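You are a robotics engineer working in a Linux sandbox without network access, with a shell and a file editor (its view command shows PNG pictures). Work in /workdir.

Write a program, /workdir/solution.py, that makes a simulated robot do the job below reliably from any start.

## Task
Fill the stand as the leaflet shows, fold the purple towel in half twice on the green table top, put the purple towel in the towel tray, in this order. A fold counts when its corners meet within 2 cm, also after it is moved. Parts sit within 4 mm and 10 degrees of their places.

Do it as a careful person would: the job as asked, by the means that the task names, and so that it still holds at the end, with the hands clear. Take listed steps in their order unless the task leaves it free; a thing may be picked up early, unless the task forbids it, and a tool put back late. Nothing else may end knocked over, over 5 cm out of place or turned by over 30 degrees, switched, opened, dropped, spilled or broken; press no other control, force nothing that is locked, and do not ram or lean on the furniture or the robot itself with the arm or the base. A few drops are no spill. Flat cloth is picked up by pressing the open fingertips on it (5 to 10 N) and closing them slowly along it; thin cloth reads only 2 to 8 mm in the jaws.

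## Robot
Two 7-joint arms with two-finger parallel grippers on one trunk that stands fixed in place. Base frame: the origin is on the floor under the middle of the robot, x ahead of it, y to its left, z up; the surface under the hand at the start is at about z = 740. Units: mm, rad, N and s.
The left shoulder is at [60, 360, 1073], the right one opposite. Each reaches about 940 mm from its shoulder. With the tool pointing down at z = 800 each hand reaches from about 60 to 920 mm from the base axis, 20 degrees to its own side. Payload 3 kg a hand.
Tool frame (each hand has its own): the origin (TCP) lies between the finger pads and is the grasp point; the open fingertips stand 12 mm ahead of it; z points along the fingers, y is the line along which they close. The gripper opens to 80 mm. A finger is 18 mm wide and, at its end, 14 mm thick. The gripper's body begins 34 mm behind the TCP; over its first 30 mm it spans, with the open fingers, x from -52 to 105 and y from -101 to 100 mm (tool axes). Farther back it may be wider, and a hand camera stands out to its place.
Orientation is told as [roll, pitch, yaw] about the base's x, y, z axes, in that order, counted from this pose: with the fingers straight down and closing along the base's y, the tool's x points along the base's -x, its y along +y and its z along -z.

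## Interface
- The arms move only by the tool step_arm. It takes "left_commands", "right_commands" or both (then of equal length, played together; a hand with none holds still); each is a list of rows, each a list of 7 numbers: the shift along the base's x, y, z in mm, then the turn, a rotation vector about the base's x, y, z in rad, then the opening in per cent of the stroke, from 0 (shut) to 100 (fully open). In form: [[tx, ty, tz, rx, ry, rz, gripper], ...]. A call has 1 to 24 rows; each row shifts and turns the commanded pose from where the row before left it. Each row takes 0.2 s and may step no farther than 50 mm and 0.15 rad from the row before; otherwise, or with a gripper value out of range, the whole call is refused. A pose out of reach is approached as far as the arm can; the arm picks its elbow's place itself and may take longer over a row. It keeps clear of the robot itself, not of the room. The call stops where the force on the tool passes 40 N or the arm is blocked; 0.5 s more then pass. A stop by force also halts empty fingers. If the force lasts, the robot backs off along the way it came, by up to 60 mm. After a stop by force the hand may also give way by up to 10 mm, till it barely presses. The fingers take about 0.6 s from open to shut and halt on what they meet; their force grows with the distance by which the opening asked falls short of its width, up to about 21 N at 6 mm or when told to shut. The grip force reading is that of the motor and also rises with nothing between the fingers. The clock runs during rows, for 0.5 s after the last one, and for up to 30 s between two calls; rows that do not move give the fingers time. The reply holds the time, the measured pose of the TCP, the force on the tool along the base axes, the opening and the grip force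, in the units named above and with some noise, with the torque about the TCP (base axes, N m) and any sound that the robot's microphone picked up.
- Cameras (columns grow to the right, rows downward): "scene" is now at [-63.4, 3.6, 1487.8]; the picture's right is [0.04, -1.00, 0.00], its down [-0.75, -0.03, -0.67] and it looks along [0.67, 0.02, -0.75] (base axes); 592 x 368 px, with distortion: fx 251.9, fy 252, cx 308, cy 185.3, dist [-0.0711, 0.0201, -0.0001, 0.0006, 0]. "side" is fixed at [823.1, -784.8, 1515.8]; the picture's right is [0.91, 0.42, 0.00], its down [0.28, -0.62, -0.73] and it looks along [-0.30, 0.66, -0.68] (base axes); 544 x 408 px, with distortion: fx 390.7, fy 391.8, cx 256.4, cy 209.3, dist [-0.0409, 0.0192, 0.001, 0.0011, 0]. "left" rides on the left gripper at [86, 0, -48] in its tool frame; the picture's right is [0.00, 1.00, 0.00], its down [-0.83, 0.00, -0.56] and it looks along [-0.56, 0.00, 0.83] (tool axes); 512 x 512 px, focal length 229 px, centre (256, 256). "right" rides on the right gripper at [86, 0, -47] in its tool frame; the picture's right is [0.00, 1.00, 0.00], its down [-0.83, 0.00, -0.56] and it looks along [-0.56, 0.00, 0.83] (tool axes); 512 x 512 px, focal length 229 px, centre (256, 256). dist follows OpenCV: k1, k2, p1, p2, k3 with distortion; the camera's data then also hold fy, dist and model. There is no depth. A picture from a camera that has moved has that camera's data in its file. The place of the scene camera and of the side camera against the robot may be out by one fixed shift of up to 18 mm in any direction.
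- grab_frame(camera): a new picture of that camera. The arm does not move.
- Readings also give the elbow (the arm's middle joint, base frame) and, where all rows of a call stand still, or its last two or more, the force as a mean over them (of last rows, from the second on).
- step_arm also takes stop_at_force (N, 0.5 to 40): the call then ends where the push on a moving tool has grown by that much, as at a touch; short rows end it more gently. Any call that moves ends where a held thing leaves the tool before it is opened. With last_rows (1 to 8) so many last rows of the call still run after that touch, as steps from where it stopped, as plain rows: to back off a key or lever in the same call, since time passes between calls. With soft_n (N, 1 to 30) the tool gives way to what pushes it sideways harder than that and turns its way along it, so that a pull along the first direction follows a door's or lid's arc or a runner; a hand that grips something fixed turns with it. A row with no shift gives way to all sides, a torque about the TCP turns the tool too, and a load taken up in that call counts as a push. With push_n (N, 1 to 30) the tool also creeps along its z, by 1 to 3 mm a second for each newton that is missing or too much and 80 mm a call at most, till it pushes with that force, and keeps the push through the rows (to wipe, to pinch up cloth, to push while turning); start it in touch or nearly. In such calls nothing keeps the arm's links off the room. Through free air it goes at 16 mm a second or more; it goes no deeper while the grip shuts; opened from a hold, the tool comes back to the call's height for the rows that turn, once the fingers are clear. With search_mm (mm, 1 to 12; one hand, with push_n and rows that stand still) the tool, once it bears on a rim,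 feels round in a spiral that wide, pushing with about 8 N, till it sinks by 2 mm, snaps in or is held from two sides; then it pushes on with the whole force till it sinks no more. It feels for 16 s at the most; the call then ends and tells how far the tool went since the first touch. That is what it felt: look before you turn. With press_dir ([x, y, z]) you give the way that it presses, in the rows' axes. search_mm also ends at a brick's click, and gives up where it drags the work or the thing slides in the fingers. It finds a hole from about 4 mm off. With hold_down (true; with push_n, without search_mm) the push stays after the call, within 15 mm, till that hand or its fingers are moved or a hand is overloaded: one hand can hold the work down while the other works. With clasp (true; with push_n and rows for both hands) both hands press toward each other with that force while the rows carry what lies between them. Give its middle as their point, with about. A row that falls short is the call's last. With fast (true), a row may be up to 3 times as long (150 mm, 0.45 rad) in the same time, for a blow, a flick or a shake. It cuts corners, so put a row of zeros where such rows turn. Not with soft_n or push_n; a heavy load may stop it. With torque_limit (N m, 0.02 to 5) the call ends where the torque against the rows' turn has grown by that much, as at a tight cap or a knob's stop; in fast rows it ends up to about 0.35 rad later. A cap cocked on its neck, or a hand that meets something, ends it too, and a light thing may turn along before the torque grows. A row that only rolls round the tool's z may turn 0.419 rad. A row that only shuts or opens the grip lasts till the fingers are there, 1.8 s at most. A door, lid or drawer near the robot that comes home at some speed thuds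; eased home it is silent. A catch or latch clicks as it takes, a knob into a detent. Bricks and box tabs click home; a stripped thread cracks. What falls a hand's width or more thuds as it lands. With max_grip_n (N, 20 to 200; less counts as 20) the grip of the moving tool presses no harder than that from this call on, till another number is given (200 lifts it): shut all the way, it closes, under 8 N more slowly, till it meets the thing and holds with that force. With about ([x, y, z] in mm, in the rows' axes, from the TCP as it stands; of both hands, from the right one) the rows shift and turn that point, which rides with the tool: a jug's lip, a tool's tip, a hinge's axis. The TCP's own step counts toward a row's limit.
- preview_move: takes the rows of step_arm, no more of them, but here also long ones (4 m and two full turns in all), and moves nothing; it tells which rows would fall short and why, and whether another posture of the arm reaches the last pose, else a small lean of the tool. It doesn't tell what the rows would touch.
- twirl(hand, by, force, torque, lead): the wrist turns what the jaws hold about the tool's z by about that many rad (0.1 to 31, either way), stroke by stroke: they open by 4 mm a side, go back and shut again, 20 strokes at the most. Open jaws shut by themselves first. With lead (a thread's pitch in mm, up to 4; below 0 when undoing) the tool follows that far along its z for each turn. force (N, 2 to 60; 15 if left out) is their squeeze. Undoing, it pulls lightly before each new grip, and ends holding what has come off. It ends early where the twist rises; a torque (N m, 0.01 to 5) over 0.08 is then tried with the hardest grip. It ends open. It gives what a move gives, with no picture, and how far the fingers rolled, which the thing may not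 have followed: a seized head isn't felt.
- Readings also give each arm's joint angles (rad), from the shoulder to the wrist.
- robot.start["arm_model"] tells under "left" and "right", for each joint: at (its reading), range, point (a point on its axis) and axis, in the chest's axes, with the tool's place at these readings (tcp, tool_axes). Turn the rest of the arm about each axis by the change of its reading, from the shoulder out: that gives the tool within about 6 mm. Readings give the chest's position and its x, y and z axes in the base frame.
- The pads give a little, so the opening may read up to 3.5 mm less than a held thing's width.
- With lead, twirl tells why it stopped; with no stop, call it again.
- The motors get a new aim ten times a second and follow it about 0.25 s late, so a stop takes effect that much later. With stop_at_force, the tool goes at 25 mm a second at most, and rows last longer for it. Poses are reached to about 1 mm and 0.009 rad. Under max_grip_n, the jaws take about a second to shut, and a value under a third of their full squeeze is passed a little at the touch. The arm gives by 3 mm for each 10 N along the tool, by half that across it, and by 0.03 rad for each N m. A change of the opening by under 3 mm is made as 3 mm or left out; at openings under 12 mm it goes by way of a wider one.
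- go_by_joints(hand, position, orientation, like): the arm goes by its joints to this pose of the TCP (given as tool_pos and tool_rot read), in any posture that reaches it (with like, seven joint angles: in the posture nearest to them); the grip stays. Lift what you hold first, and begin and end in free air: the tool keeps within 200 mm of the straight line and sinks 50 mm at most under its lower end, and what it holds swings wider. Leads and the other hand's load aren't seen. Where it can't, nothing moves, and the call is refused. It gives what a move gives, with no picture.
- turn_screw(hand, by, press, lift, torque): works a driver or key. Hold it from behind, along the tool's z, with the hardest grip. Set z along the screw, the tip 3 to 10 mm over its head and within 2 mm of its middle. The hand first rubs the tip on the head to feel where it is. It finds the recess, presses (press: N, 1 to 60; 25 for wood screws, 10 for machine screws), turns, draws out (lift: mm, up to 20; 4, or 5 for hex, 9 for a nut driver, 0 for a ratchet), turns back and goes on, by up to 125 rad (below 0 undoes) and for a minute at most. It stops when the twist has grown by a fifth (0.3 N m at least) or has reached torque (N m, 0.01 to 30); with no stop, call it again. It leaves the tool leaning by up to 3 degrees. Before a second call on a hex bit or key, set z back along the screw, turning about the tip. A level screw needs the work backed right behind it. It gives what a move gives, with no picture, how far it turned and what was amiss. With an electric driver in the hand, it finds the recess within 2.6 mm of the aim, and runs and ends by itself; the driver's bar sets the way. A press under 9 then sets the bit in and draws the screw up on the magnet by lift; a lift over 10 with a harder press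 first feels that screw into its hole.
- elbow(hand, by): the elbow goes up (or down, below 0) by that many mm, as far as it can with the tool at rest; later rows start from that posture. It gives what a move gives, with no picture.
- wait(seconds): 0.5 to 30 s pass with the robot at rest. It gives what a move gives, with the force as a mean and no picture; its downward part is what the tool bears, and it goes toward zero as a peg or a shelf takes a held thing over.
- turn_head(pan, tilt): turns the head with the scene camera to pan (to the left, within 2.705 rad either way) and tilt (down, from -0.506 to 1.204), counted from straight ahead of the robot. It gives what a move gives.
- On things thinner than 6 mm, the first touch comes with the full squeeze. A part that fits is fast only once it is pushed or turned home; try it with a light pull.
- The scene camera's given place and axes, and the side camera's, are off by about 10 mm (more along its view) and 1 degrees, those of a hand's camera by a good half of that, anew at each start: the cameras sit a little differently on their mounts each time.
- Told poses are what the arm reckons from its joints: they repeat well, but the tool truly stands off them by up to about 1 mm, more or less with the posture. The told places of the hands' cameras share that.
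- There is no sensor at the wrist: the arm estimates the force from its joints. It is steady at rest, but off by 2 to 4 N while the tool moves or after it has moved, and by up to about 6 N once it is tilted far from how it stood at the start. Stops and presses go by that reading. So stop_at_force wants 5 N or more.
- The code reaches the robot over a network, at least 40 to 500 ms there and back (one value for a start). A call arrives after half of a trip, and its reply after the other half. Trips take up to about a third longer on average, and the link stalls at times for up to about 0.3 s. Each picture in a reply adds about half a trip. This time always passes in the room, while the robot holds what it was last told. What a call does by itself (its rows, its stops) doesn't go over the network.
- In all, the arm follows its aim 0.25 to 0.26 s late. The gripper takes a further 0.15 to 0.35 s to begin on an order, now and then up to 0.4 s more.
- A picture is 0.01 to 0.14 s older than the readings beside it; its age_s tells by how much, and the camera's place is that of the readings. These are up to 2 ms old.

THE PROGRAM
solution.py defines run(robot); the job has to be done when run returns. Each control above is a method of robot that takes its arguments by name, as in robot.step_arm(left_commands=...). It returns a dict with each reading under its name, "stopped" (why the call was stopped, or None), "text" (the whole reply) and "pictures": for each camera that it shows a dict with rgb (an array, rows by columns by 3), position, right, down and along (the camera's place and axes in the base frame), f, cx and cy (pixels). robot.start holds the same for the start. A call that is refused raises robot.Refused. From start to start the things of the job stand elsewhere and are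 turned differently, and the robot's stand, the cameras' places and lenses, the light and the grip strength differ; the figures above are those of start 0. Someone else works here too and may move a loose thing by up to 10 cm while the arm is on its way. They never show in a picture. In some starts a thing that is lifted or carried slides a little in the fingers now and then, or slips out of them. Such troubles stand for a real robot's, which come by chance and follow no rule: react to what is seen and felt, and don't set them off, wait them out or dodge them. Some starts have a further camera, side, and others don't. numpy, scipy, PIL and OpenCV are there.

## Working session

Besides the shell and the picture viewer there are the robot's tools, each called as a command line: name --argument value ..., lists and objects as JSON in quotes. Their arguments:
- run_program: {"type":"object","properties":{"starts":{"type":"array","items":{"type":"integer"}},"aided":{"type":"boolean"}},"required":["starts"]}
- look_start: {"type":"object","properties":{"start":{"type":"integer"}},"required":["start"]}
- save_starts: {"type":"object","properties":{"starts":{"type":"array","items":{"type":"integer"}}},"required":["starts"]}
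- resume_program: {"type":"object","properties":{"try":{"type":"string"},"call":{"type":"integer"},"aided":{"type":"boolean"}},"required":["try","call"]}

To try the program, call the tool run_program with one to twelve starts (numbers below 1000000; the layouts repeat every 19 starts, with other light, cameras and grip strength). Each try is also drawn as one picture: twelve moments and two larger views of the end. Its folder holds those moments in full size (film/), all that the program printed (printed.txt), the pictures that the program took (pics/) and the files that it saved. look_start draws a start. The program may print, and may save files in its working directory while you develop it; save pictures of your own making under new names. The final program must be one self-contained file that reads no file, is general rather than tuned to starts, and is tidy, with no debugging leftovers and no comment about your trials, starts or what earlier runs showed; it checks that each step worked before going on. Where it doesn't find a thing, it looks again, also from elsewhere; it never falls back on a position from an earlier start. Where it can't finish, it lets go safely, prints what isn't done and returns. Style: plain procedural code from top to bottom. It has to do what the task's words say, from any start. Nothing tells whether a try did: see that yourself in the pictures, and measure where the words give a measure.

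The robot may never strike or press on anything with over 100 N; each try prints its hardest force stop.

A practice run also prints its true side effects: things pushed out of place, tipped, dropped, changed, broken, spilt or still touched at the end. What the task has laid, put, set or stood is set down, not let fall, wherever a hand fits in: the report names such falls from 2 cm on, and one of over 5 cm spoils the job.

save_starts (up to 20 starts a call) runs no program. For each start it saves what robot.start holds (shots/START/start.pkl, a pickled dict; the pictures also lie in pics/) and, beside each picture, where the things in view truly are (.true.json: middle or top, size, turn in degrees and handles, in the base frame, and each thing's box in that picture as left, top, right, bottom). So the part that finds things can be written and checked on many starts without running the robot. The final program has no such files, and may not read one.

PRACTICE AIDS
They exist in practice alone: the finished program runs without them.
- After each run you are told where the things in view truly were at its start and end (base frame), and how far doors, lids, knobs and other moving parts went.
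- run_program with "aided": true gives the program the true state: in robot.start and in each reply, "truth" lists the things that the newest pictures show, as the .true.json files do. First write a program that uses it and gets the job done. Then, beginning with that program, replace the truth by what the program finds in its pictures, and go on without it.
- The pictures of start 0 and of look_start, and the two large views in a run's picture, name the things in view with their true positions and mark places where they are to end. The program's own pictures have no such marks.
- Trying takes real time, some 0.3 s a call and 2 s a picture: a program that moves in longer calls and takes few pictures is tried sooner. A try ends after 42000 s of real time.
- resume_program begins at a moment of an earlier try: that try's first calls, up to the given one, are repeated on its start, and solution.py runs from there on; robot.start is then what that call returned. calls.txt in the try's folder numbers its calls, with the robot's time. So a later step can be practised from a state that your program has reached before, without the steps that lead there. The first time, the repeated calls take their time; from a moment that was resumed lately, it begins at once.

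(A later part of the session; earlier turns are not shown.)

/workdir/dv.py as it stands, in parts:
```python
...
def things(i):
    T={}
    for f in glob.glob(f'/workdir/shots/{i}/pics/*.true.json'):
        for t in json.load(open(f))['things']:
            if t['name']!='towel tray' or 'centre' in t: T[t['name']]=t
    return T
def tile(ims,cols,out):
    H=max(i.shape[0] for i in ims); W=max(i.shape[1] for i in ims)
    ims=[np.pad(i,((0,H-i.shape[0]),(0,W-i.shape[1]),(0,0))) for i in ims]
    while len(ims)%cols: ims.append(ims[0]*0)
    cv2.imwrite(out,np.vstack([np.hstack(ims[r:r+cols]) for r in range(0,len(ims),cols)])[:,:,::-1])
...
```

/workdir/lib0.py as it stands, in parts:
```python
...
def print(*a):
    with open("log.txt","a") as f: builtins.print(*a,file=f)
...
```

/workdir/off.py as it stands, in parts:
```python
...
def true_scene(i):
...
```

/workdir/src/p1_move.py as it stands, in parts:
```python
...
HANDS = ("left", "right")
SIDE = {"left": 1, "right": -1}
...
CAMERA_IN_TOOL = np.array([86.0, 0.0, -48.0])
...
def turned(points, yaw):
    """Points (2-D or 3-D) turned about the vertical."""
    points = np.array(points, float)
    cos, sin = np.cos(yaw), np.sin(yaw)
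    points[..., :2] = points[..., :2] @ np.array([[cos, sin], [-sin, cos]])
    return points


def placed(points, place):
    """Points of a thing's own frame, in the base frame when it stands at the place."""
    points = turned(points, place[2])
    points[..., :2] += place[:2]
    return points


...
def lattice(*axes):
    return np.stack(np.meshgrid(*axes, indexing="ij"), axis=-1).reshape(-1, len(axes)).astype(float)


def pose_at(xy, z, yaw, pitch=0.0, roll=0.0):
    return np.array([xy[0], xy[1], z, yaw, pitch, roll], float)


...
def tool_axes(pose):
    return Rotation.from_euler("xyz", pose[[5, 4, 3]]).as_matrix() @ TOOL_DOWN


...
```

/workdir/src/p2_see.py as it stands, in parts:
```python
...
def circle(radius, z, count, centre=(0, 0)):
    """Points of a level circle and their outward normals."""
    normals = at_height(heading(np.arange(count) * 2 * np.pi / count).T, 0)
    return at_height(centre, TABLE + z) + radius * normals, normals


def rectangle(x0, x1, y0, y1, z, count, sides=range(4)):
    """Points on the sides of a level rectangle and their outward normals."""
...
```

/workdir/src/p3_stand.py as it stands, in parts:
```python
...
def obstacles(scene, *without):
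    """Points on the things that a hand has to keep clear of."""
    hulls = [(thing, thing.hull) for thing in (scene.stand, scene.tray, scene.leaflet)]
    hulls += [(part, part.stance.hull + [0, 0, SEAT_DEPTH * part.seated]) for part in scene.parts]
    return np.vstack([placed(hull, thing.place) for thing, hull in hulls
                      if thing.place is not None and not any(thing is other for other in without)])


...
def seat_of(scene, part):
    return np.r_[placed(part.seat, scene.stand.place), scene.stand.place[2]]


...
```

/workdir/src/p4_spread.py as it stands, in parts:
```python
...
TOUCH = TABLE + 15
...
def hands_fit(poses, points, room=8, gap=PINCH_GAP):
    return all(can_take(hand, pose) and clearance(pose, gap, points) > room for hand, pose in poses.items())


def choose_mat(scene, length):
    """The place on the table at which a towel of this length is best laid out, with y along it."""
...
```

```bash
cd /workdir && ls runs | tail -40; ls runs/019* ; cat lg.sh sl.sh ev.py tw.py seq.py off.py; nproc; free -g
```

```text
002_start0
003_start0
004_start13
004_start14
005_start13
006_start13
007_start1
007_start10
007_start11
007_start18
007_start5
007_start6
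008_start0
008_start1
008_start10
008_start11
008_start2
008_start7
009_start0
009_start1
009_start10
009_start13
009_start2
009_start30
009_start7
010_start2
011_start2
012_start2
013_start2
014_start2
015_start2
016_start2
017_start2
018_start2
019_start2
calls.txt
film
film.png
log.txt
pics
pics.pkl
printed.txt
solution.py
#!/bin/sh
# lg.sh run start pattern-from [n]
f=runs/$1_start$2/log.txt
awk -v p="$3" 'index($0,p){on=1} on' $f | sed -e 's/  */ /g' -e 's/stopped in row \([0-9]*\) ([a-z ]*): /r\1 /' -e "s/'//g" | cut -c1-${5:-170} | head -${4:-60}
#!/bin/sh
grep "TOWEL\|front\|STOP\|rect\|Error\|$3" runs/$1_start$2/log.txt | sed -e 's/  */ /g' -e "s/'//g" -e 's/stopped in row \([0-9]*\) ([a-z ]*): /r\1 /' | cut -c1-${4:-190}
import sys,re
run=sys.argv[1]
for i in sys.argv[2:]:
    L=open(f'runs/{run}_start{i}/log.txt').read().split('\n'); on=False; out=''
    for k,l in enumerate(L):
        if '> spread_towel' in l: on=True
        if not on: continue
        g=' '.join(re.findall(r' g([\d.]+)',L[k-1]))
        if 'TOWEL' in l: out+='\n'+l.split()[0]+' open '+l.split('open')[1].split()[0]
        if '< pinch' in l: out+=f' pinch {l.split()[-1]} g({g}) z({" ".join(re.findall(r"[lr] .[-0-9.]+, [-0-9.]+, ([0-9.]+)",L[k-1]))})'
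        if '> stretch' in l: out+=f' hung g({g})'
        if '< stretch' in l: out+=f' span {l.split()[-1]} g({g})'
        if '< lay_by' in l: out+=f' {l.split()[3][7:]}:{l.split()[-1][0]} g({g})'
        if 'STOP' in l: out+=' <'+re.sub(r'stopped in row \d+ ','',l.split('STOP ')[1])[:46]+'>'
    print('start',i,out)
# tw.py run start [first last]: top views of the towel at each see_towel
from off import *
import re
run,i=sys.argv[1],int(sys.argv[2]); a,b=(int(sys.argv[3]),int(sys.argv[4])) if len(sys.argv)>4 else (0,12)
P=runpics(i,run); L=open(f'runs/{run}_start{i}/log.txt').read().split('\n')
bot,scene=true_scene(i%19); ims=[]; last=[]
for l in L:
    m=re.search(r' pic (\d+) ',l)
    if m: last.append(int(m.group(1)))
    if 'TOWEL' in l:
        C=np.array(eval(l[l.index('[['):l.index(']]')+2])); V=views_of(bot,[P[k] for k in last[-2:]]); c=C[:,:2].mean(0)*0+(560,-20); res=1.5
        parts=[]
        for k,v in zip(last[-2:],V):
            u,w=np.meshgrid(np.arange(440),np.arange(300)); X=np.dstack([c[0]-(w-150)*res,c[1]-(u-220)*res,u*0+744.])
            px=project(v,X).astype(np.float32); im=cv2.remap(P[k]['pic']['rgb'],px,None,cv2.INTER_LINEAR); parts.append((im,in_sight(v,px),X))
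        use=(parts[0][1]&((X[...,1]>C[:,1].mean())|~parts[1][1]))[...,None]; im=np.where(use,parts[0][0],parts[1][0]).copy()
        im=np.clip(im*1.25,0,255).astype(np.uint8)
        to=lambda p:(int(220-(p[1]-c[1])/res),int(150-(p[0]-c[0])/res))
        for k,p in enumerate(C): cv2.circle(im,to(p),2,(255,255,0),-1); cv2.putText(im,str(k),to(p),0,.5,(255,255,0))
        cv2.putText(im,l.split()[0],(4,14),0,.5,(255,255,255)); ims.append(im); last=[]
    m=re.search(r'> pinch +\{(.*)\}',l)
    if m and ims:
        for g in re.findall(r'\[([^\]]*)\]',m.group(1)):
            p=np.array(g.split(),float); d=heading(p[3]+np.pi/2)*23
            cv2.line(ims[-1],to(p[:2]-d),to(p[:2]+d),(255,0,0),2)
tile(ims[a:b],3,'v/a.png')
# seq.py run start hand idx... : crops round the fingertips
from off import *
args=sys.argv[1:]; ims=[]
for a in args:
    run,i,sel=a.split(':'); P=runpics(int(i),run)
    for k in sel.split(','):
        im=P[int(k)]['pic']['rgb'][150:440,106:406]; im=np.clip(im*1.35,0,255).astype(np.uint8).copy()
        cv2.putText(im,f"{run}:{k} {P[int(k)]['hand'][0]}",(4,14),0,.5,(255,255,255)); ims.append(im)
tile([cv2.resize(i,None,fx=.7,fy=.7,interpolation=cv2.INTER_AREA) for i in ims] if len(ims)>12 else ims,8 if len(ims)>12 else min(len(ims),6) if len(ims)!=8 else 4,'v/a.png')
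import sys,time,glob
exec(''.join(open(f).read() for f in sorted(glob.glob('/workdir/src/p[0-9]*.py'))))
from dv import things,runpics,tile,pickle
np.set_printoptions(precision=1,suppress=True,linewidth=170)
NAMES={'beaker':'guest beaker','shampoo':'small shampoo bottle','bath foam':'small bath foam bottle','lotion':'small lotion bottle','soap':'guest soap'}
def new():
    return begin(SimpleNamespace(start={'left_finger_gap':80,'right_finger_gap':80}))
def views_of(bot,P):
    V=[]
    for v in P:
        h=v['hand']
        if 'reply' in v: bot.reply=v['reply']
        else:
            p=v['pic']; r,d,a=(np.array(p[k]) for k in ('right','down','along')); A=np.c_[-.83*d-.56*a,r,-.56*d+.83*a]
            bot.reply={h+'_finger_gap':v.get('gap',80),h+'_tool_pos':p['position']-A@CAMERA_IN_TOOL,h+'_tool_rot':Rotation.from_matrix(A@TOOL_DOWN).as_euler('xyz'),h+'_joint angles':[0]*7}
        if v.get('mount') is not None: bot.mount_error[v['hand']]=v['mount']
        V.append(read_picture(bot,v['hand'],v['pic']))
    return V
def labelimg(v):
    C={GREEN:(60,110,60),WHITE:(255,255,255),WOOD:(140,90,40),PINK:(255,150,170),PURPLE:(140,0,200),ORANGE:(255,70,0),YELLOW:(255,255,0),BLUE:(0,60,255),GREY:(90,90,90)}
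    im=np.zeros(v.colour.shape+(3,),np.uint8)
    for k,c in C.items(): im[v.colour==k]=c
    return im
def tplace(t): return np.r_[t['centre'][:2],np.radians(t['yaw'])]
def true_scene(i):
    bot,scene=new(); T=things(i); c=np.array(T['green table top']['top'][:2])
    scene.table=np.array([c-[360,690],c+[360,690]]); scene.stand.place=tplace(T['guest stand'])
    scene.tray.place=tplace(T['towel tray']) if 'towel tray' in T and 'centre' in T['towel tray'] else np.array([600,-450,-1.57])
    if 'guest stand leaflet' in T:
        p=tplace(T['guest stand leaflet']); p[2]+=np.pi/2; p[:2]-=96*heading(p[2]); scene.leaflet.place=p
    else: scene.leaflet.place=np.array([scene.stand.place[0]+150,scene.stand.place[1]-100,0])
    for p in scene.parts: p.place=tplace(T[NAMES[p.name]])
    return bot,scene
2
               total        used        free      shared  buff/cache   available
Mem:               3           0           3           0           0           3
Swap:              0           0           0
```

```bash
cd /workdir && python3 ev.py 009 0 30 | cut -c1-220; python3 tw.py 009 0 0 12; cp v/a.png v/a0.png; python3 tw.py 009 30 0 12; cp v/a.png v/a1.png
```

```text
start 0 
[147] open 0.27 pinch True g(6.1) z(754.9) tip:N g(6.1)
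[162] open 0.39 pinch False g(4.8 0.0) z(757.8 759.2) tip:N g(4.5)
[179] open 0.41 <(left hand): the held thing left the tool; the> pinch True g(6.1 10.6) z(761.4 756.3) hung g(2.6 10.2) span 405.80 g(2.6 10.2) edge:T g(2.6 10.6)
[192] open 0.58 pinch True g(4.5 3.5) z(755.6 755.6) <(right hand): the held thing left the tool; th> edge:F g(4.5 0.0) tip:N g(4.2)
[209] open 0.44 <(left hand): the held thing left the tool; the> pinch True g(11.2 8.3) z(762.8 757.3) hung g(7.0 5.1) <(right hand): the force on the tool changed by> span 435.30 g(6.7 5.1) edge:T g(7.0 5.1)
[223] open 0.39 pinch True g(7.0 6.4) z(759.2 755.0) hung g(6.7 6.4) <(right hand): the force on the tool changed by> span 427.40 g(6.7 6.1) edge:T g(6.7 6.1)
[237] open 0.39 pinch True g(4.5) z(759.7) tip:N g(4.5)
[251] open 0.31 pinch False g(0.0 10.2) z(758.2 761.8) tip:N g(8.0)
[268] open 0.38 pinch True g(4.5) z(756.3) tip:N g(4.5)
[281] open 0.45 pinch True g(3.2 4.8) z(758.9 756.7) hung g(3.2 4.5) span 454.50 g(3.2 4.5) edge:T g(3.2 4.5)
[294] open 0.64 <(right hand): the held thing left the tool; th> pinch True g(3.8 4.5) z(756.1 756.5) hung g(0.0 0.0) span 405.90 g(0.0 0.0) edge:F g()
[306] open 0.65 pinch False g(0.0 3.8) z(756.8 755.7) tip:N g(3.2)
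start 30 Traceback (most recent call last):
  File "/workdir/tw.py", line 26, in <module>
    tile(ims[a:b],3,'v/a.png')
    ~~~~^^^^^^^^^^^^^^^^^^^^^^
  File "/workdir/dv.py", line 21, in tile
    H=max(i.shape[0] for i in ims); W=max(i.shape[1] for i in ims)
ValueError: max() iterable argument is empty
```

View /workdir/v/a0.png

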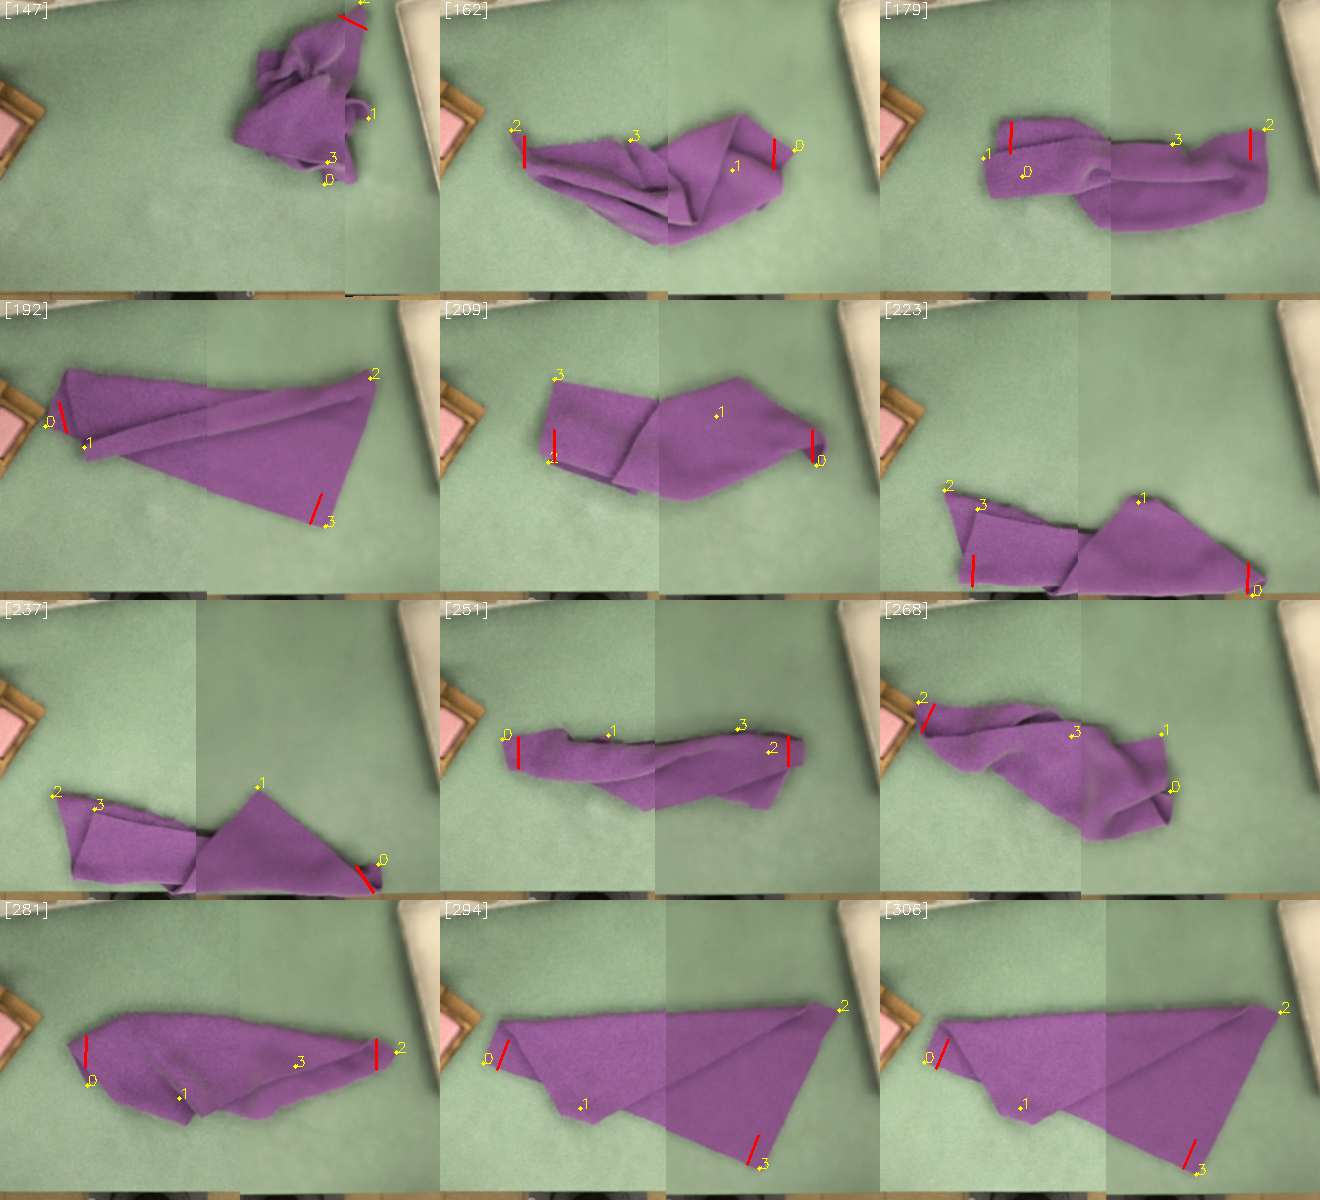

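```bash
cd /workdir && python3 - <<'E'
import pickle,json,glob,numpy as np
s=pickle.load(open('shots/0/start.pkl','rb'))
for j in s['arm_model']['right']['joints'] if 'joints' in s['arm_model']['right'] else s['arm_model']['right']: print(j)
from dv import things
for i in range(19):
    t=things(i).get('purple towel'); print(i,{k:v for k,v in t.items() if k in('own_corners','top_z','lies_open','size')} if t else None)
print(things(0)['purple towel'])
E
./lg.sh 009 0 "\[294\]" 32 200
```

```text
at
range
point
axis
slides
tcp
tool_axes
0 {'top_z': 800.0, 'own_corners': [[509.0, -176.0, 743.0], [607.0, -242.0, 752.0], [782.0, -231.0, 743.0], [541.0, -181.0, 800.0]], 'lies_open': 0.27}
1 {'top_z': 804.0, 'own_corners': [[371.0, -45.0, 743.0], [452.0, -91.0, 747.0], [630.0, -122.0, 743.0], [400.0, -33.0, 804.0]], 'lies_open': 0.27}
2 {'top_z': 794.0, 'own_corners': [[521.0, -160.0, 743.0], [632.0, -199.0, 767.0], [789.0, -146.0, 743.0], [570.0, -166.0, 793.0]], 'lies_open': 0.26}
3 {'top_z': 803.0, 'own_corners': [[375.0, -73.0, 743.0], [466.0, -100.0, 746.0], [644.0, -97.0, 743.0], [399.0, -55.0, 803.0]], 'lies_open': 0.29}
4 {'top_z': 802.0, 'own_corners': [[435.0, -151.0, 743.0], [514.0, -206.0, 749.0], [685.0, -244.0, 743.0], [466.0, -152.0, 802.0]], 'lies_open': 0.26}
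5 {'top_z': 805.0, 'own_corners': [[505.0, -95.0, 743.0], [595.0, -151.0, 747.0], [764.0, -139.0, 743.0], [532.0, -111.0, 805.0]], 'lies_open': 0.25}
6 {'top_z': 801.0, 'own_corners': [[482.0, -41.0, 743.0], [569.0, -79.0, 749.0], [741.0, -75.0, 743.0], [504.0, -30.0, 801.0]], 'lies_open': 0.26}
7 {'top_z': 803.0, 'own_corners': [[361.0, -149.0, 743.0], [448.0, -188.0, 748.0], [615.0, -205.0, 743.0], [388.0, -136.0, 803.0]], 'lies_open': 0.27}
8 {'top_z': 799.0, 'own_corners': [[413.0, -144.0, 743.0], [502.0, -189.0, 747.0], [666.0, -224.0, 743.0], [442.0, -147.0, 795.0]], 'lies_open': 0.27}
9 {'top_z': 800.0, 'own_corners': [[454.0, -118.0, 743.0], [528.0, -180.0, 748.0], [708.0, -229.0, 744.0], [483.0, -126.0, 799.0]], 'lies_open': 0.25}
10 {'top_z': 797.0, 'own_corners': [[298.0, -80.0, 743.0], [398.0, -110.0, 767.0], [566.0, -50.0, 743.0], [342.0, -89.0, 781.0]], 'lies_open': 0.26}
11 {'top_z': 801.0, 'own_corners': [[388.0, -28.0, 743.0], [464.0, -88.0, 747.0], [631.0, -124.0, 743.0], [415.0, -30.0, 801.0]], 'lies_open': 0.27}
12 {'top_z': 796.0, 'own_corners': [[460.0, -173.0, 743.0], [541.0, -231.0, 763.0], [712.0, -233.0, 743.0], [488.0, -190.0, 784.0]], 'lies_open': 0.26}
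13 {'top_z': 803.0, 'own_corners': [[352.0, -160.0, 743.0], [419.0, -235.0, 749.0], [578.0, -300.0, 743.0], [381.0, -175.0, 803.0]], 'lies_open': 0.26}
14 {'top_z': 795.0, 'own_corners': [[461.0, -153.0, 743.0], [559.0, -178.0, 764.0], [688.0, -157.0, 744.0], [501.0, -161.0, 786.0]], 'lies_open': 0.26}
15 {'top_z': 800.0, 'own_corners': [[489.0, -209.0, 743.0], [591.0, -234.0, 766.0], [743.0, -191.0, 743.0], [532.0, -211.0, 798.0]], 'lies_open': 0.25}
16 {'top_z': 802.0, 'own_corners': [[399.0, -107.0, 743.0], [506.0, -156.0, 762.0], [653.0, -125.0, 743.0], [432.0, -110.0, 802.0]], 'lies_open': 0.27}
17 {'top_z': 806.0, 'own_corners': [[462.0, -123.0, 743.0], [548.0, -165.0, 747.0], [721.0, -181.0, 743.0], [494.0, -120.0, 806.0]], 'lies_open': 0.25}
18 {'top_z': 795.0, 'own_corners': [[440.0, -125.0, 743.0], [525.0, -172.0, 747.0], [704.0, -191.0, 743.0], [471.0, -142.0, 788.0]], 'lies_open': 0.26}
{'name': 'purple towel', 'centre': [623.0, -148.0, 761.0], 'corners': [[571.0, -39.0, 752.0], [518.0, -223.0, 743.0], [782.0, -231.0, 743.0], [706.0, -79.0, 743.0]], 'top_z': 800.0, 'own_corners': [[509.0, -176.0, 743.0], [607.0, -242.0, 752.0], [782.0, -231.0, 743.0], [541.0, -181.0, 800.0]], 'lies_open': 0.27, 'box': [0, 166, 89, 282]}
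[294] 641/4048 pic 67 right
[294] 641/4048 TOWEL [[540, 245, 743], [472, 99, 743], [620, -289, 743], [382, -169, 743]] open 0.64 top 758.0
[294] 641/4048 seen 76200 [([386, -169], 1.7, 0.1), ([620, -285], 1.4, 2.1), ([596, 221], 2.0, 1.3), ([541, 240], 1.6, 0.2)]
[294] 641/4048 rect [531.92 -21.48 0.06] [164.86 480.37] 86.6
[294] 641/4048 = plan_pairs (({left:[552.26 215.9 755. -1.93 0. 0. ] right:[ 410.39 -159.11 755. 1.21 0. 0. ]} 405.00) ({left:[552.26 215.9 755. -1.45 0. 0. ] right:[ 609.58 -260.47 755. 1.69 0. 0. ]}
[294] 641/4048 > pinch {left:[552.26 215.9 755. -1.93 0. 0. ] right:[ 410.39 -159.11 755. 1.21 0. 0. ]}
[295] 646/4057 . 19 l [551.9, 215.1, 820.3] [-1.93 0.01 0. ] F[3.1, -1.1, 0.6] g32.0 r [409.9, -158.2, 820.1] [ 1.21 -0. -0. ] F[-3.4, 1.8, 2.8] g32.3 
[296] 648/4061 . 5 l [552.4, 216.4, 762.2] [-1.93 -0. 0. ] F[1.3, 0.5, 1.6] g32.0 r [410.9, -159.1, 762.6] [1.21 0.01 0.01] F[-1.6, 1.5, 0.6] g32.3 
[297] 650/4068 . 3 {push_n: 7} l [552.7, 216.3, 757.9] [-1.93 -0. 0. ] F[2.2, 0.0, 2.6] g32.0 r [410.8, -159.3, 757.7] [1.21 0.01 0.01] F[-2.1, 1.1, 1.8] g32.3 
[298] 652/4091 . 7 {push_n: 7} l [552.3, 216.0, 756.1] [-1.93 -0. 0. ] F[-0.8, -0.8, 4.4] g3.8 r [411.5, -159.3, 756.5] [ 1.21 0. -0. ] F[-1.1, 1.0, 3.8] g4.5 STOP r5 the held thing left the tool; the
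[298] 652/4091 < pinch True
[298] 652/4091 > lay_by_edge 405.00
[298] 652/4092 = choose_mat [565. -20. 0.] 0.3s
[299] 657/4109 . 19 l [737.7, 174.8, 1019.9] [-1.57 -0. -0. ] F[0.4, -0.4, 1.0] g0.0 r [738.1, -215.4, 1019.3] [1.57 0. 0. ] F[-1.1, 0.9, 1.9] g0.0 
[299] 657/4109 > stretch [565. -20. 0.] 172.50 1020.00 405.00
[300] 659/4112 . 5 {stop_at_force: 6} l [737.5, 183.3, 1019.4] [-1.57 -0. -0. ] F[2.1, 0.7, 1.3] g0.0 r [737.4, -222.6, 1020.3] [1.57 0. 0. ] F[0.0, 1.3, 0.1] g0.0 
[300] 659/4112 < stretch 405.90
[300] 659/4112 < lay_by_edge False
[300] 659/4112 > release (left right)
[301] 660/4115 . 2 l [737.7, 182.9, 1019.6] [-1.57 -0. -0. ] F[0.3, -1.7, 1.1] g32.0 r [737.5, -222.6, 1020.3] [1.57 0. 0. ] F[-1.6, 0.3, 1.0] g32.0 
[302] 662/4118 . 3 l [737.5, 182.9, 1039.9] [-1.57 -0. -0. ] F[1.5, 1.1, -0.1] g32.0 r [737.4, -222.5, 1039.9] [1.57 0. 0. ] F[-1.7, -0.8, -0.1] g32.0 
[303] 662/4119 . 1 l [737.5, 182.7, 1039.8] [-1.57 -0. -0. ] F[1.4, 1.0, -0.2] g32.0 r [737.4, -222.5, 1040.1] [1.57 0. 0. ] F[-1.5, 0.2, 1.2] g32.0 
[303] 662/4119 < release None
[303] 662/4120 = choose_mat [565. -20. 0.] 0.3s
[304] 666/4128 . 15 l [619.9, 150.1, 1130.0] [0. 0.3 0.01] F[1.2, 0.9, -0.9] g80.0 r [619.5, -190.3, 1131.3] [0. 0.3 0. ] F[-3.2, 2.4, 0.7] g80.0 
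[305] 666/4129 pic 68 left
[306] 666/4130 pic 69 right
[306] 666/4130 TOWEL [[542, 244, 743], [472, 99, 743], [616, -290, 743], [374, -164, 743]] open 0.65 top 760.0
[306] 666/4130 seen 77516 [([378, -162], 1.7, 0.3), ([617, -286], 1.5, 1.9), ([596, 220], 2.1, 1.5), ([543, 240], 1.6, 0.6)]
[306] 666/4130 rect [529.93 -23.39 0.06] [169.03 479.37] 85.7
[306] 666/4130 = plan_pairs (({left:[554.11 216.31 755. -1.96 0. 0. ] right:[ 403.1 -153.84 755. 1.18 0. 0. ]} 405.00) ({left:[554.11 216.31 755. -1.46 0. 0. ] right:[ 606.45 -260.84 755. 1.68 0. 0. ]
[306] 666/4130 > pinch {left:[554.11 216.31 755. -1.96 0. 0. ] right:[ 403.1 -153.84 755. 1.18 0. 0. ]}awk: warning: escape sequence `\[' treated as plain `['
awk: warning: escape sequence `\]' treated as plain `]'
```

```bash
cd /workdir && cat t2.py; cat dv.py; python3 - <<'E'
import pickle
s=pickle.load(open('/workdir/shots/0/start.pkl','rb'))
print(s['arm_model']['right']['range'])
E
```

```text
from off import *
for i in range(19):
    bot,scene=true_scene(i); t0=time.time()
    for p in scene.parts: p.place,p.seated=seat_of(scene,p),True
    out=[]
    for L in (430,495):
        try:
            m=choose_mat(scene,L); pts=obstacles(scene); room=(np.abs(turned(pts[:,:2]-m[:2],-m[2]))-np.array([265,L])/2).max(axis=1).min()
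            out.append(f'{m[:2]} {np.degrees(m[2]):.0f} room {room:.0f}')
        except Unfinished: out.append('NONE')
    print(i,*out,round(time.time()-t0,1),sep=' | ')
ims=[]
for i in (0,2,7,10):
    bot,scene=true_scene(i); P=runpics(i,'008'); V=views_of(bot,P[:4]); tw=towel_shape(scene,V); T=things(i)
    print(tw.area,tw.whole,[(c.tip.round().tolist(),round(c.angle,1),round(c.flaw,1)) for c in tw.corners],T['purple towel']['own_corners'])
    for p in scene.parts: p.place,p.seated=seat_of(scene,p),True
    print(plan_pairs(scene,tw),plan_tip(scene,tw))
import numpy as np, cv2, pickle, json, glob
from scipy.spatial.transform import Rotation as Rot
def proj(p,X):
    d=np.asarray(X,float)-p['position']; z=d@p['along']; x=d@p['right']/z; y=d@p['down']/z
    if 'dist' in p:
        k1,k2,p1,p2,k3=p['dist']; r2=x*x+y*y; s=1+k1*r2+k2*r2*r2+k3*r2**3
        x,y=x*s+2*p1*x*y+p2*(r2+2*x*x), y*s+p1*(r2+2*y*y)+2*p2*x*y
    return np.stack([p['f']*x+p['cx'],p.get('fy',p['f'])*y+p['cy']],-1)
def ortho(p,c,yaw,z,w,h,res,off=0):
    u,v=np.meshgrid((np.arange(int(w/res))+.5)*res-w/2,h/2-(np.arange(int(h/res))+.5)*res)
    X=np.stack([c[0]+u*np.cos(yaw)-v*np.sin(yaw),c[1]+u*np.sin(yaw)+v*np.cos(yaw),u*0+z],-1)
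    m=(proj(p,X)+off).astype(np.float32)
    return cv2.remap(p['rgb'],m[...,0],m[...,1],cv2.INTER_CUBIC)
def things(i):
    T={}
    for f in glob.glob(f'/workdir/shots/{i}/pics/*.true.json'):
        for t in json.load(open(f))['things']:
            if t['name']!='towel tray' or 'centre' in t: T[t['name']]=t
    return T
def tile(ims,cols,out):
    H=max(i.shape[0] for i in ims); W=max(i.shape[1] for i in ims)
    ims=[np.pad(i,((0,H-i.shape[0]),(0,W-i.shape[1]),(0,0))) for i in ims]
    while len(ims)%cols: ims.append(ims[0]*0)
    cv2.imwrite(out,np.vstack([np.hstack(ims[r:r+cols]) for r in range(0,len(ims),cols)])[:,:,::-1])
def runpics(i,run='007'): return pickle.load(open(f'/workdir/runs/{run}_start{i}/pics.pkl','rb'))
[[-2.86234, 2.86234], [-1.72788, 1.72788], [-2.86234, 2.86234], [0.10472, 3.03687], [-2.86234, 2.86234], [-0.57596, 3.12414], [-3.64774, 2.07694]]
```

```bash
cd /workdir && cat > t6.py <<'E'
from off import *
ims=[]
for i in range(19):
    bot,scene=true_scene(i)
    for p in scene.parts: p.place,p.seated=seat_of(scene,p),True
    im=np.full((200,330,3),255,np.uint8); to=lambda p:(int(165-p[1]/4),int(250-p[0]/4))
    cv2.rectangle(im,to(scene.table[0]),to(scene.table[1]),(200,230,200),-1)
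    for p in obstacles(scene): cv2.circle(im,to(p),1,(0,0,0) if p[2]<770 else (200,0,0),-1)
    out=[]
    for L,col in ((457,(150,0,200)),(533,(0,0,255))):
        try:
            m=choose_mat(scene,L); pts=obstacles(scene); room=(np.abs(turned(pts[:,:2]-m[:2],-m[2]))-np.array([274,L])/2).max(axis=1).min()
            cv2.polylines(im,[np.array([to(q) for q in placed(np.array([[1,1],[1,-1],[-1,-1],[-1,1]])*[137,L/2],m)])],True,col)
            out.append(f'{room:.0f}')
        except Unfinished: out.append('NONE')
    cv2.putText(im,f'{i} '+' '.join(out),(4,195),0,.45,(0,0,0)); ims.append(im)
tile(ims,4,'v/a.png')
E
python3 t6.py
```

```text
(no output)
```

View /workdir/v/a.png

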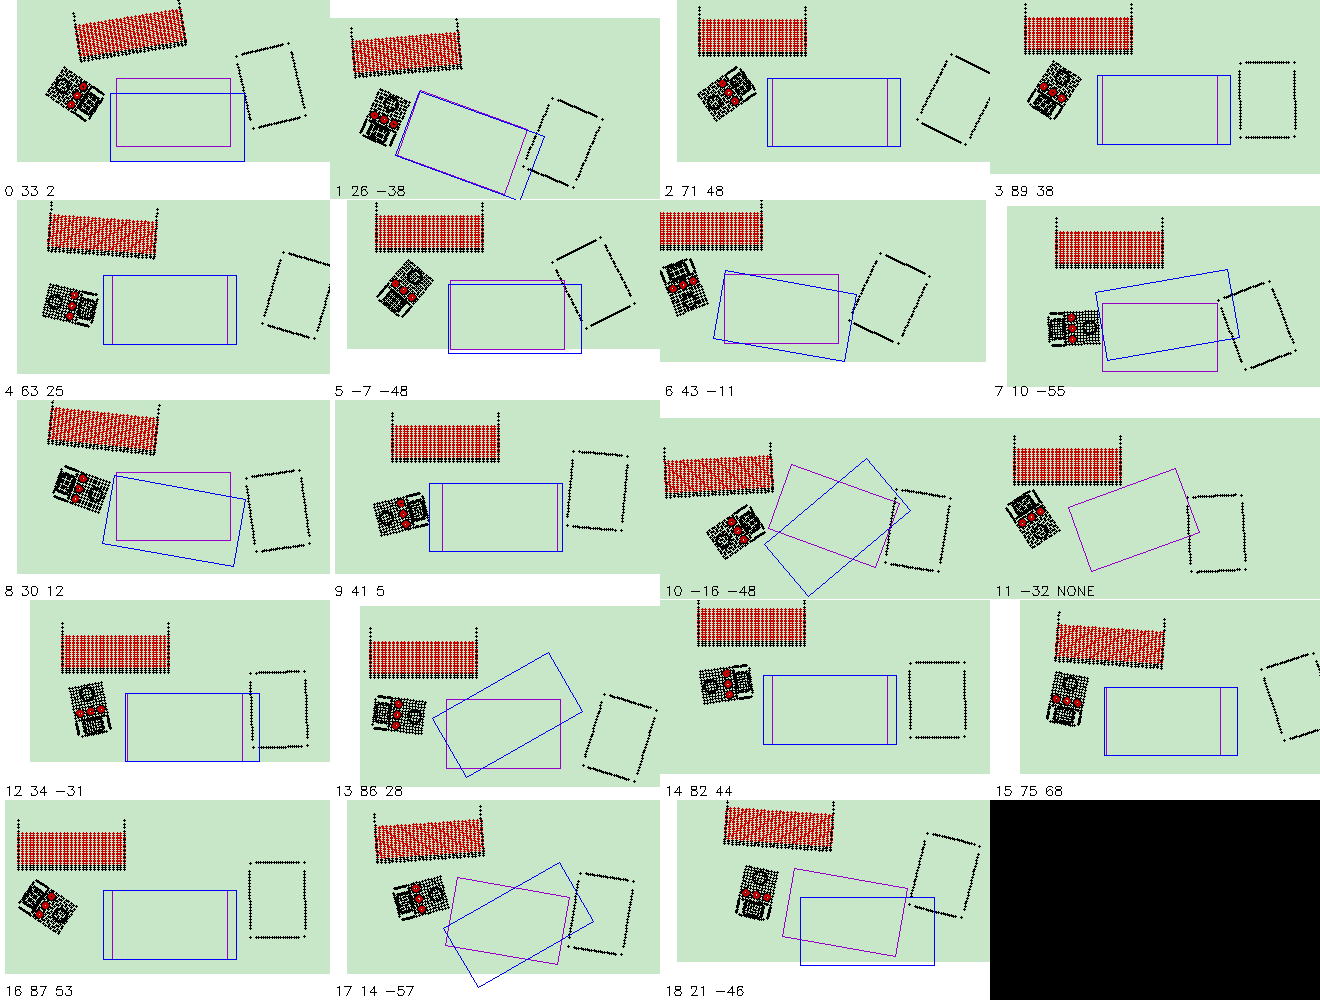

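```bash
cd /workdir && cat > t6.py <<'E'
from off import *
def eposes(mat, across, span, z, lean):
    return {hand: pose_at(placed((across, SIDE[hand] * span / 2), mat), z, mat[2] - SIDE[hand] * np.pi / 2, lean) for hand in HANDS}
def mat_for(scene, length, taper, lean):
    points = obstacles(scene)
    plan_view = np.unique(np.round(points[:, :2] / 12), axis=0) * 12
    options = []
    for yaw in np.radians(np.arange(-40, 41, 10)):
        spots = lattice(np.arange(scene.table[0, 0] + 120, 760, 15), np.arange(-200, 201, 15))
        local = turned(plan_view, -yaw) - turned(spots, -yaw)[:, None]
        half = length / 2 - abs(taper) * 137 + taper * local[..., 0]
        room = np.maximum(np.abs(local[..., 0]) - 137, np.abs(local[..., 1]) - half).min(axis=1)
        corners = np.array([(x, w * (length / 2 - abs(taper) * 137 + taper * x)) for x in (-137, 137) for w in (1, -1)])
        room = np.minimum(room, spots[:, 0] + turned(corners, yaw)[:, 0].min() - scene.table[0, 0])
        worth = np.minimum(room, 35) - 15 * abs(yaw) - 0.03 * np.linalg.norm(spots - (560, -20), axis=1)
        options += [(value, r, np.r_[spot, yaw]) for value, r, spot in zip(worth, room, spots)]
    for _, r, mat in sorted(options, key=lambda option: -option[0])[:1500]:
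        if all(hands_fit(eposes(mat, x, length - 42 - (30 if taper else 0), TOUCH, lean), points if r > 5 else points[:1], 10, 44) for x in ((106, 0, -106) if not taper else (106 * np.sign(taper),))):
            return r, mat
    return -99, np.zeros(3)
print(tool_axes(pose_at((0,0),0,0,0.3))@CAMERA_IN_TOOL)
for i in range(19):
    bot,scene=true_scene(i)
    for p in scene.parts: p.place,p.seated=seat_of(scene,p),True
    out=[]
    for L,taper,lean in ((457,0,0),(457,0,0.3),(533,.5,0),(533,-.5,0),(533,.5,0.3),(533,-.5,0.3)):
        r,m=mat_for(scene,L,taper,lean); out.append(f'{r:4.0f} ({m[0]:.0f},{m[1]:4.0f},{np.degrees(m[2]):3.0f})')
    print(f'{i:2}',*out,sep=' |')
E
python3 t6.py
```

```text
[-68.    0.   71.3]
 0 |  40 (565, -20,  0) |  40 (565, -20,  0) |  37 (580, -80, 40) |  73 (565, -20,  0) |  37 (580, -80, 40) |  73 (565, -20,  0)
 1 |  27 (550,  70, 40) |  29 (565,  70, 40) |  38 (550,  40, 40) |  40 (430, 145,-10) |  41 (550,  40, 10) |  40 (430, 145,-10)
 2 |  68 (565, -20,  0) |  68 (565, -20,  0) |  56 (565, -20,  0) |  73 (565, -20,  0) |  56 (565, -20,  0) |  73 (565, -20,  0)
 3 |  88 (560, -20,  0) |  88 (560, -20,  0) |  44 (560, -20,  0) |  78 (560, -20,  0) |  44 (560, -20,  0) |  78 (560, -20,  0)
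 4 |  68 (560, -20,  0) |  68 (560, -20,  0) |  66 (560, -20,  0) |  71 (560, -20,  0) |  66 (560, -20,  0) |  71 (560, -20,  0)
 5 |   4 (555, -20,  0) |   4 (555, -20,  0) |  27 (615, -35, 30) |  43 (585, -20,  0) |  27 (615, -35, 30) |  43 (585, -20,  0)
 6 |  42 (565, 175,  0) |  42 (565, 175,  0) |  40 (595, 115,  0) |  41 (550, 160,  0) |  40 (595, 115,  0) |  41 (550, 160,  0)
 7 |   4 (555,  -5,  0) |   4 (555,  -5,  0) |  27 (555, -20, 10) |  41 (480, -35,  0) |  27 (555, -20, 10) |  41 (480, -35,  0)
 8 |  35 (515, -50, 10) |  46 (560, -50,  0) |  29 (590, -50,  0) |  60 (560, -20,  0) |  43 (620, -80, 10) |  60 (560, -20,  0)
 9 |  40 (560, -20,  0) |  40 (545, -20,  0) |  38 (560,  10,  0) |  36 (560, -20,  0) |  36 (545,  10,  0) |  36 (560, -20,  0)
10 |   6 (400,  -5,  0) |  10 (445,  -5,-10) |  33 (520, -50, 20) |  34 (430,  10,-10) |  37 (670, -50,-10) |  41 (400,  25,  0)
11 |   4 (505, 100,  0) |  26 (430, 130,  0) |  42 (430,  85, 30) |  40 (445, 160,  0) |  42 (430,  85, 30) |  40 (445, 160,  0)
12 |  13 (505, -50,  0) |  13 (505, -35,  0) |  34 (580,-125, 40) |  36 (535, -50,  0) |  31 (565,-125, 20) |  36 (535, -50,  0)
13 |  64 (495, -35,  0) |  68 (480, -20,  0) |  52 (495, -20,  0) |  43 (510, -20,  0) |  44 (480, -20,  0) |  43 (510, -20,  0)
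14 |  80 (560, -20,  0) |  80 (560, -20,  0) |  42 (560, -20,  0) |  78 (560, -20,  0) |  42 (560, -20,  0) |  78 (560, -20,  0)
15 |  50 (545, -20,  0) |  56 (530, -20,  0) |  46 (545, -50,  0) |  35 (560, -20,  0) |  39 (530, -50,  0) |  35 (560, -20,  0)
16 |  53 (530, -20,  0) |  53 (530, -50,  0) |  35 (530, -20,  0) |  58 (560, -20,  0) |  44 (515,  -5,  0) |  58 (560, -20,  0)
17 |  13 (455, -50,  0) |  13 (455, -50,  0) |  35 (530, -35, 40) |  42 (500, -20,  0) |  35 (530, -35, 40) |  42 (500, -20,  0)
18 |  12 (565, -95,  0) |  28 (565, -80,  0) |  37 (580,-110, 40) |  39 (550, -20,  0) |  29 (640,-125, 10) |  39 (550, -20,  0)
```

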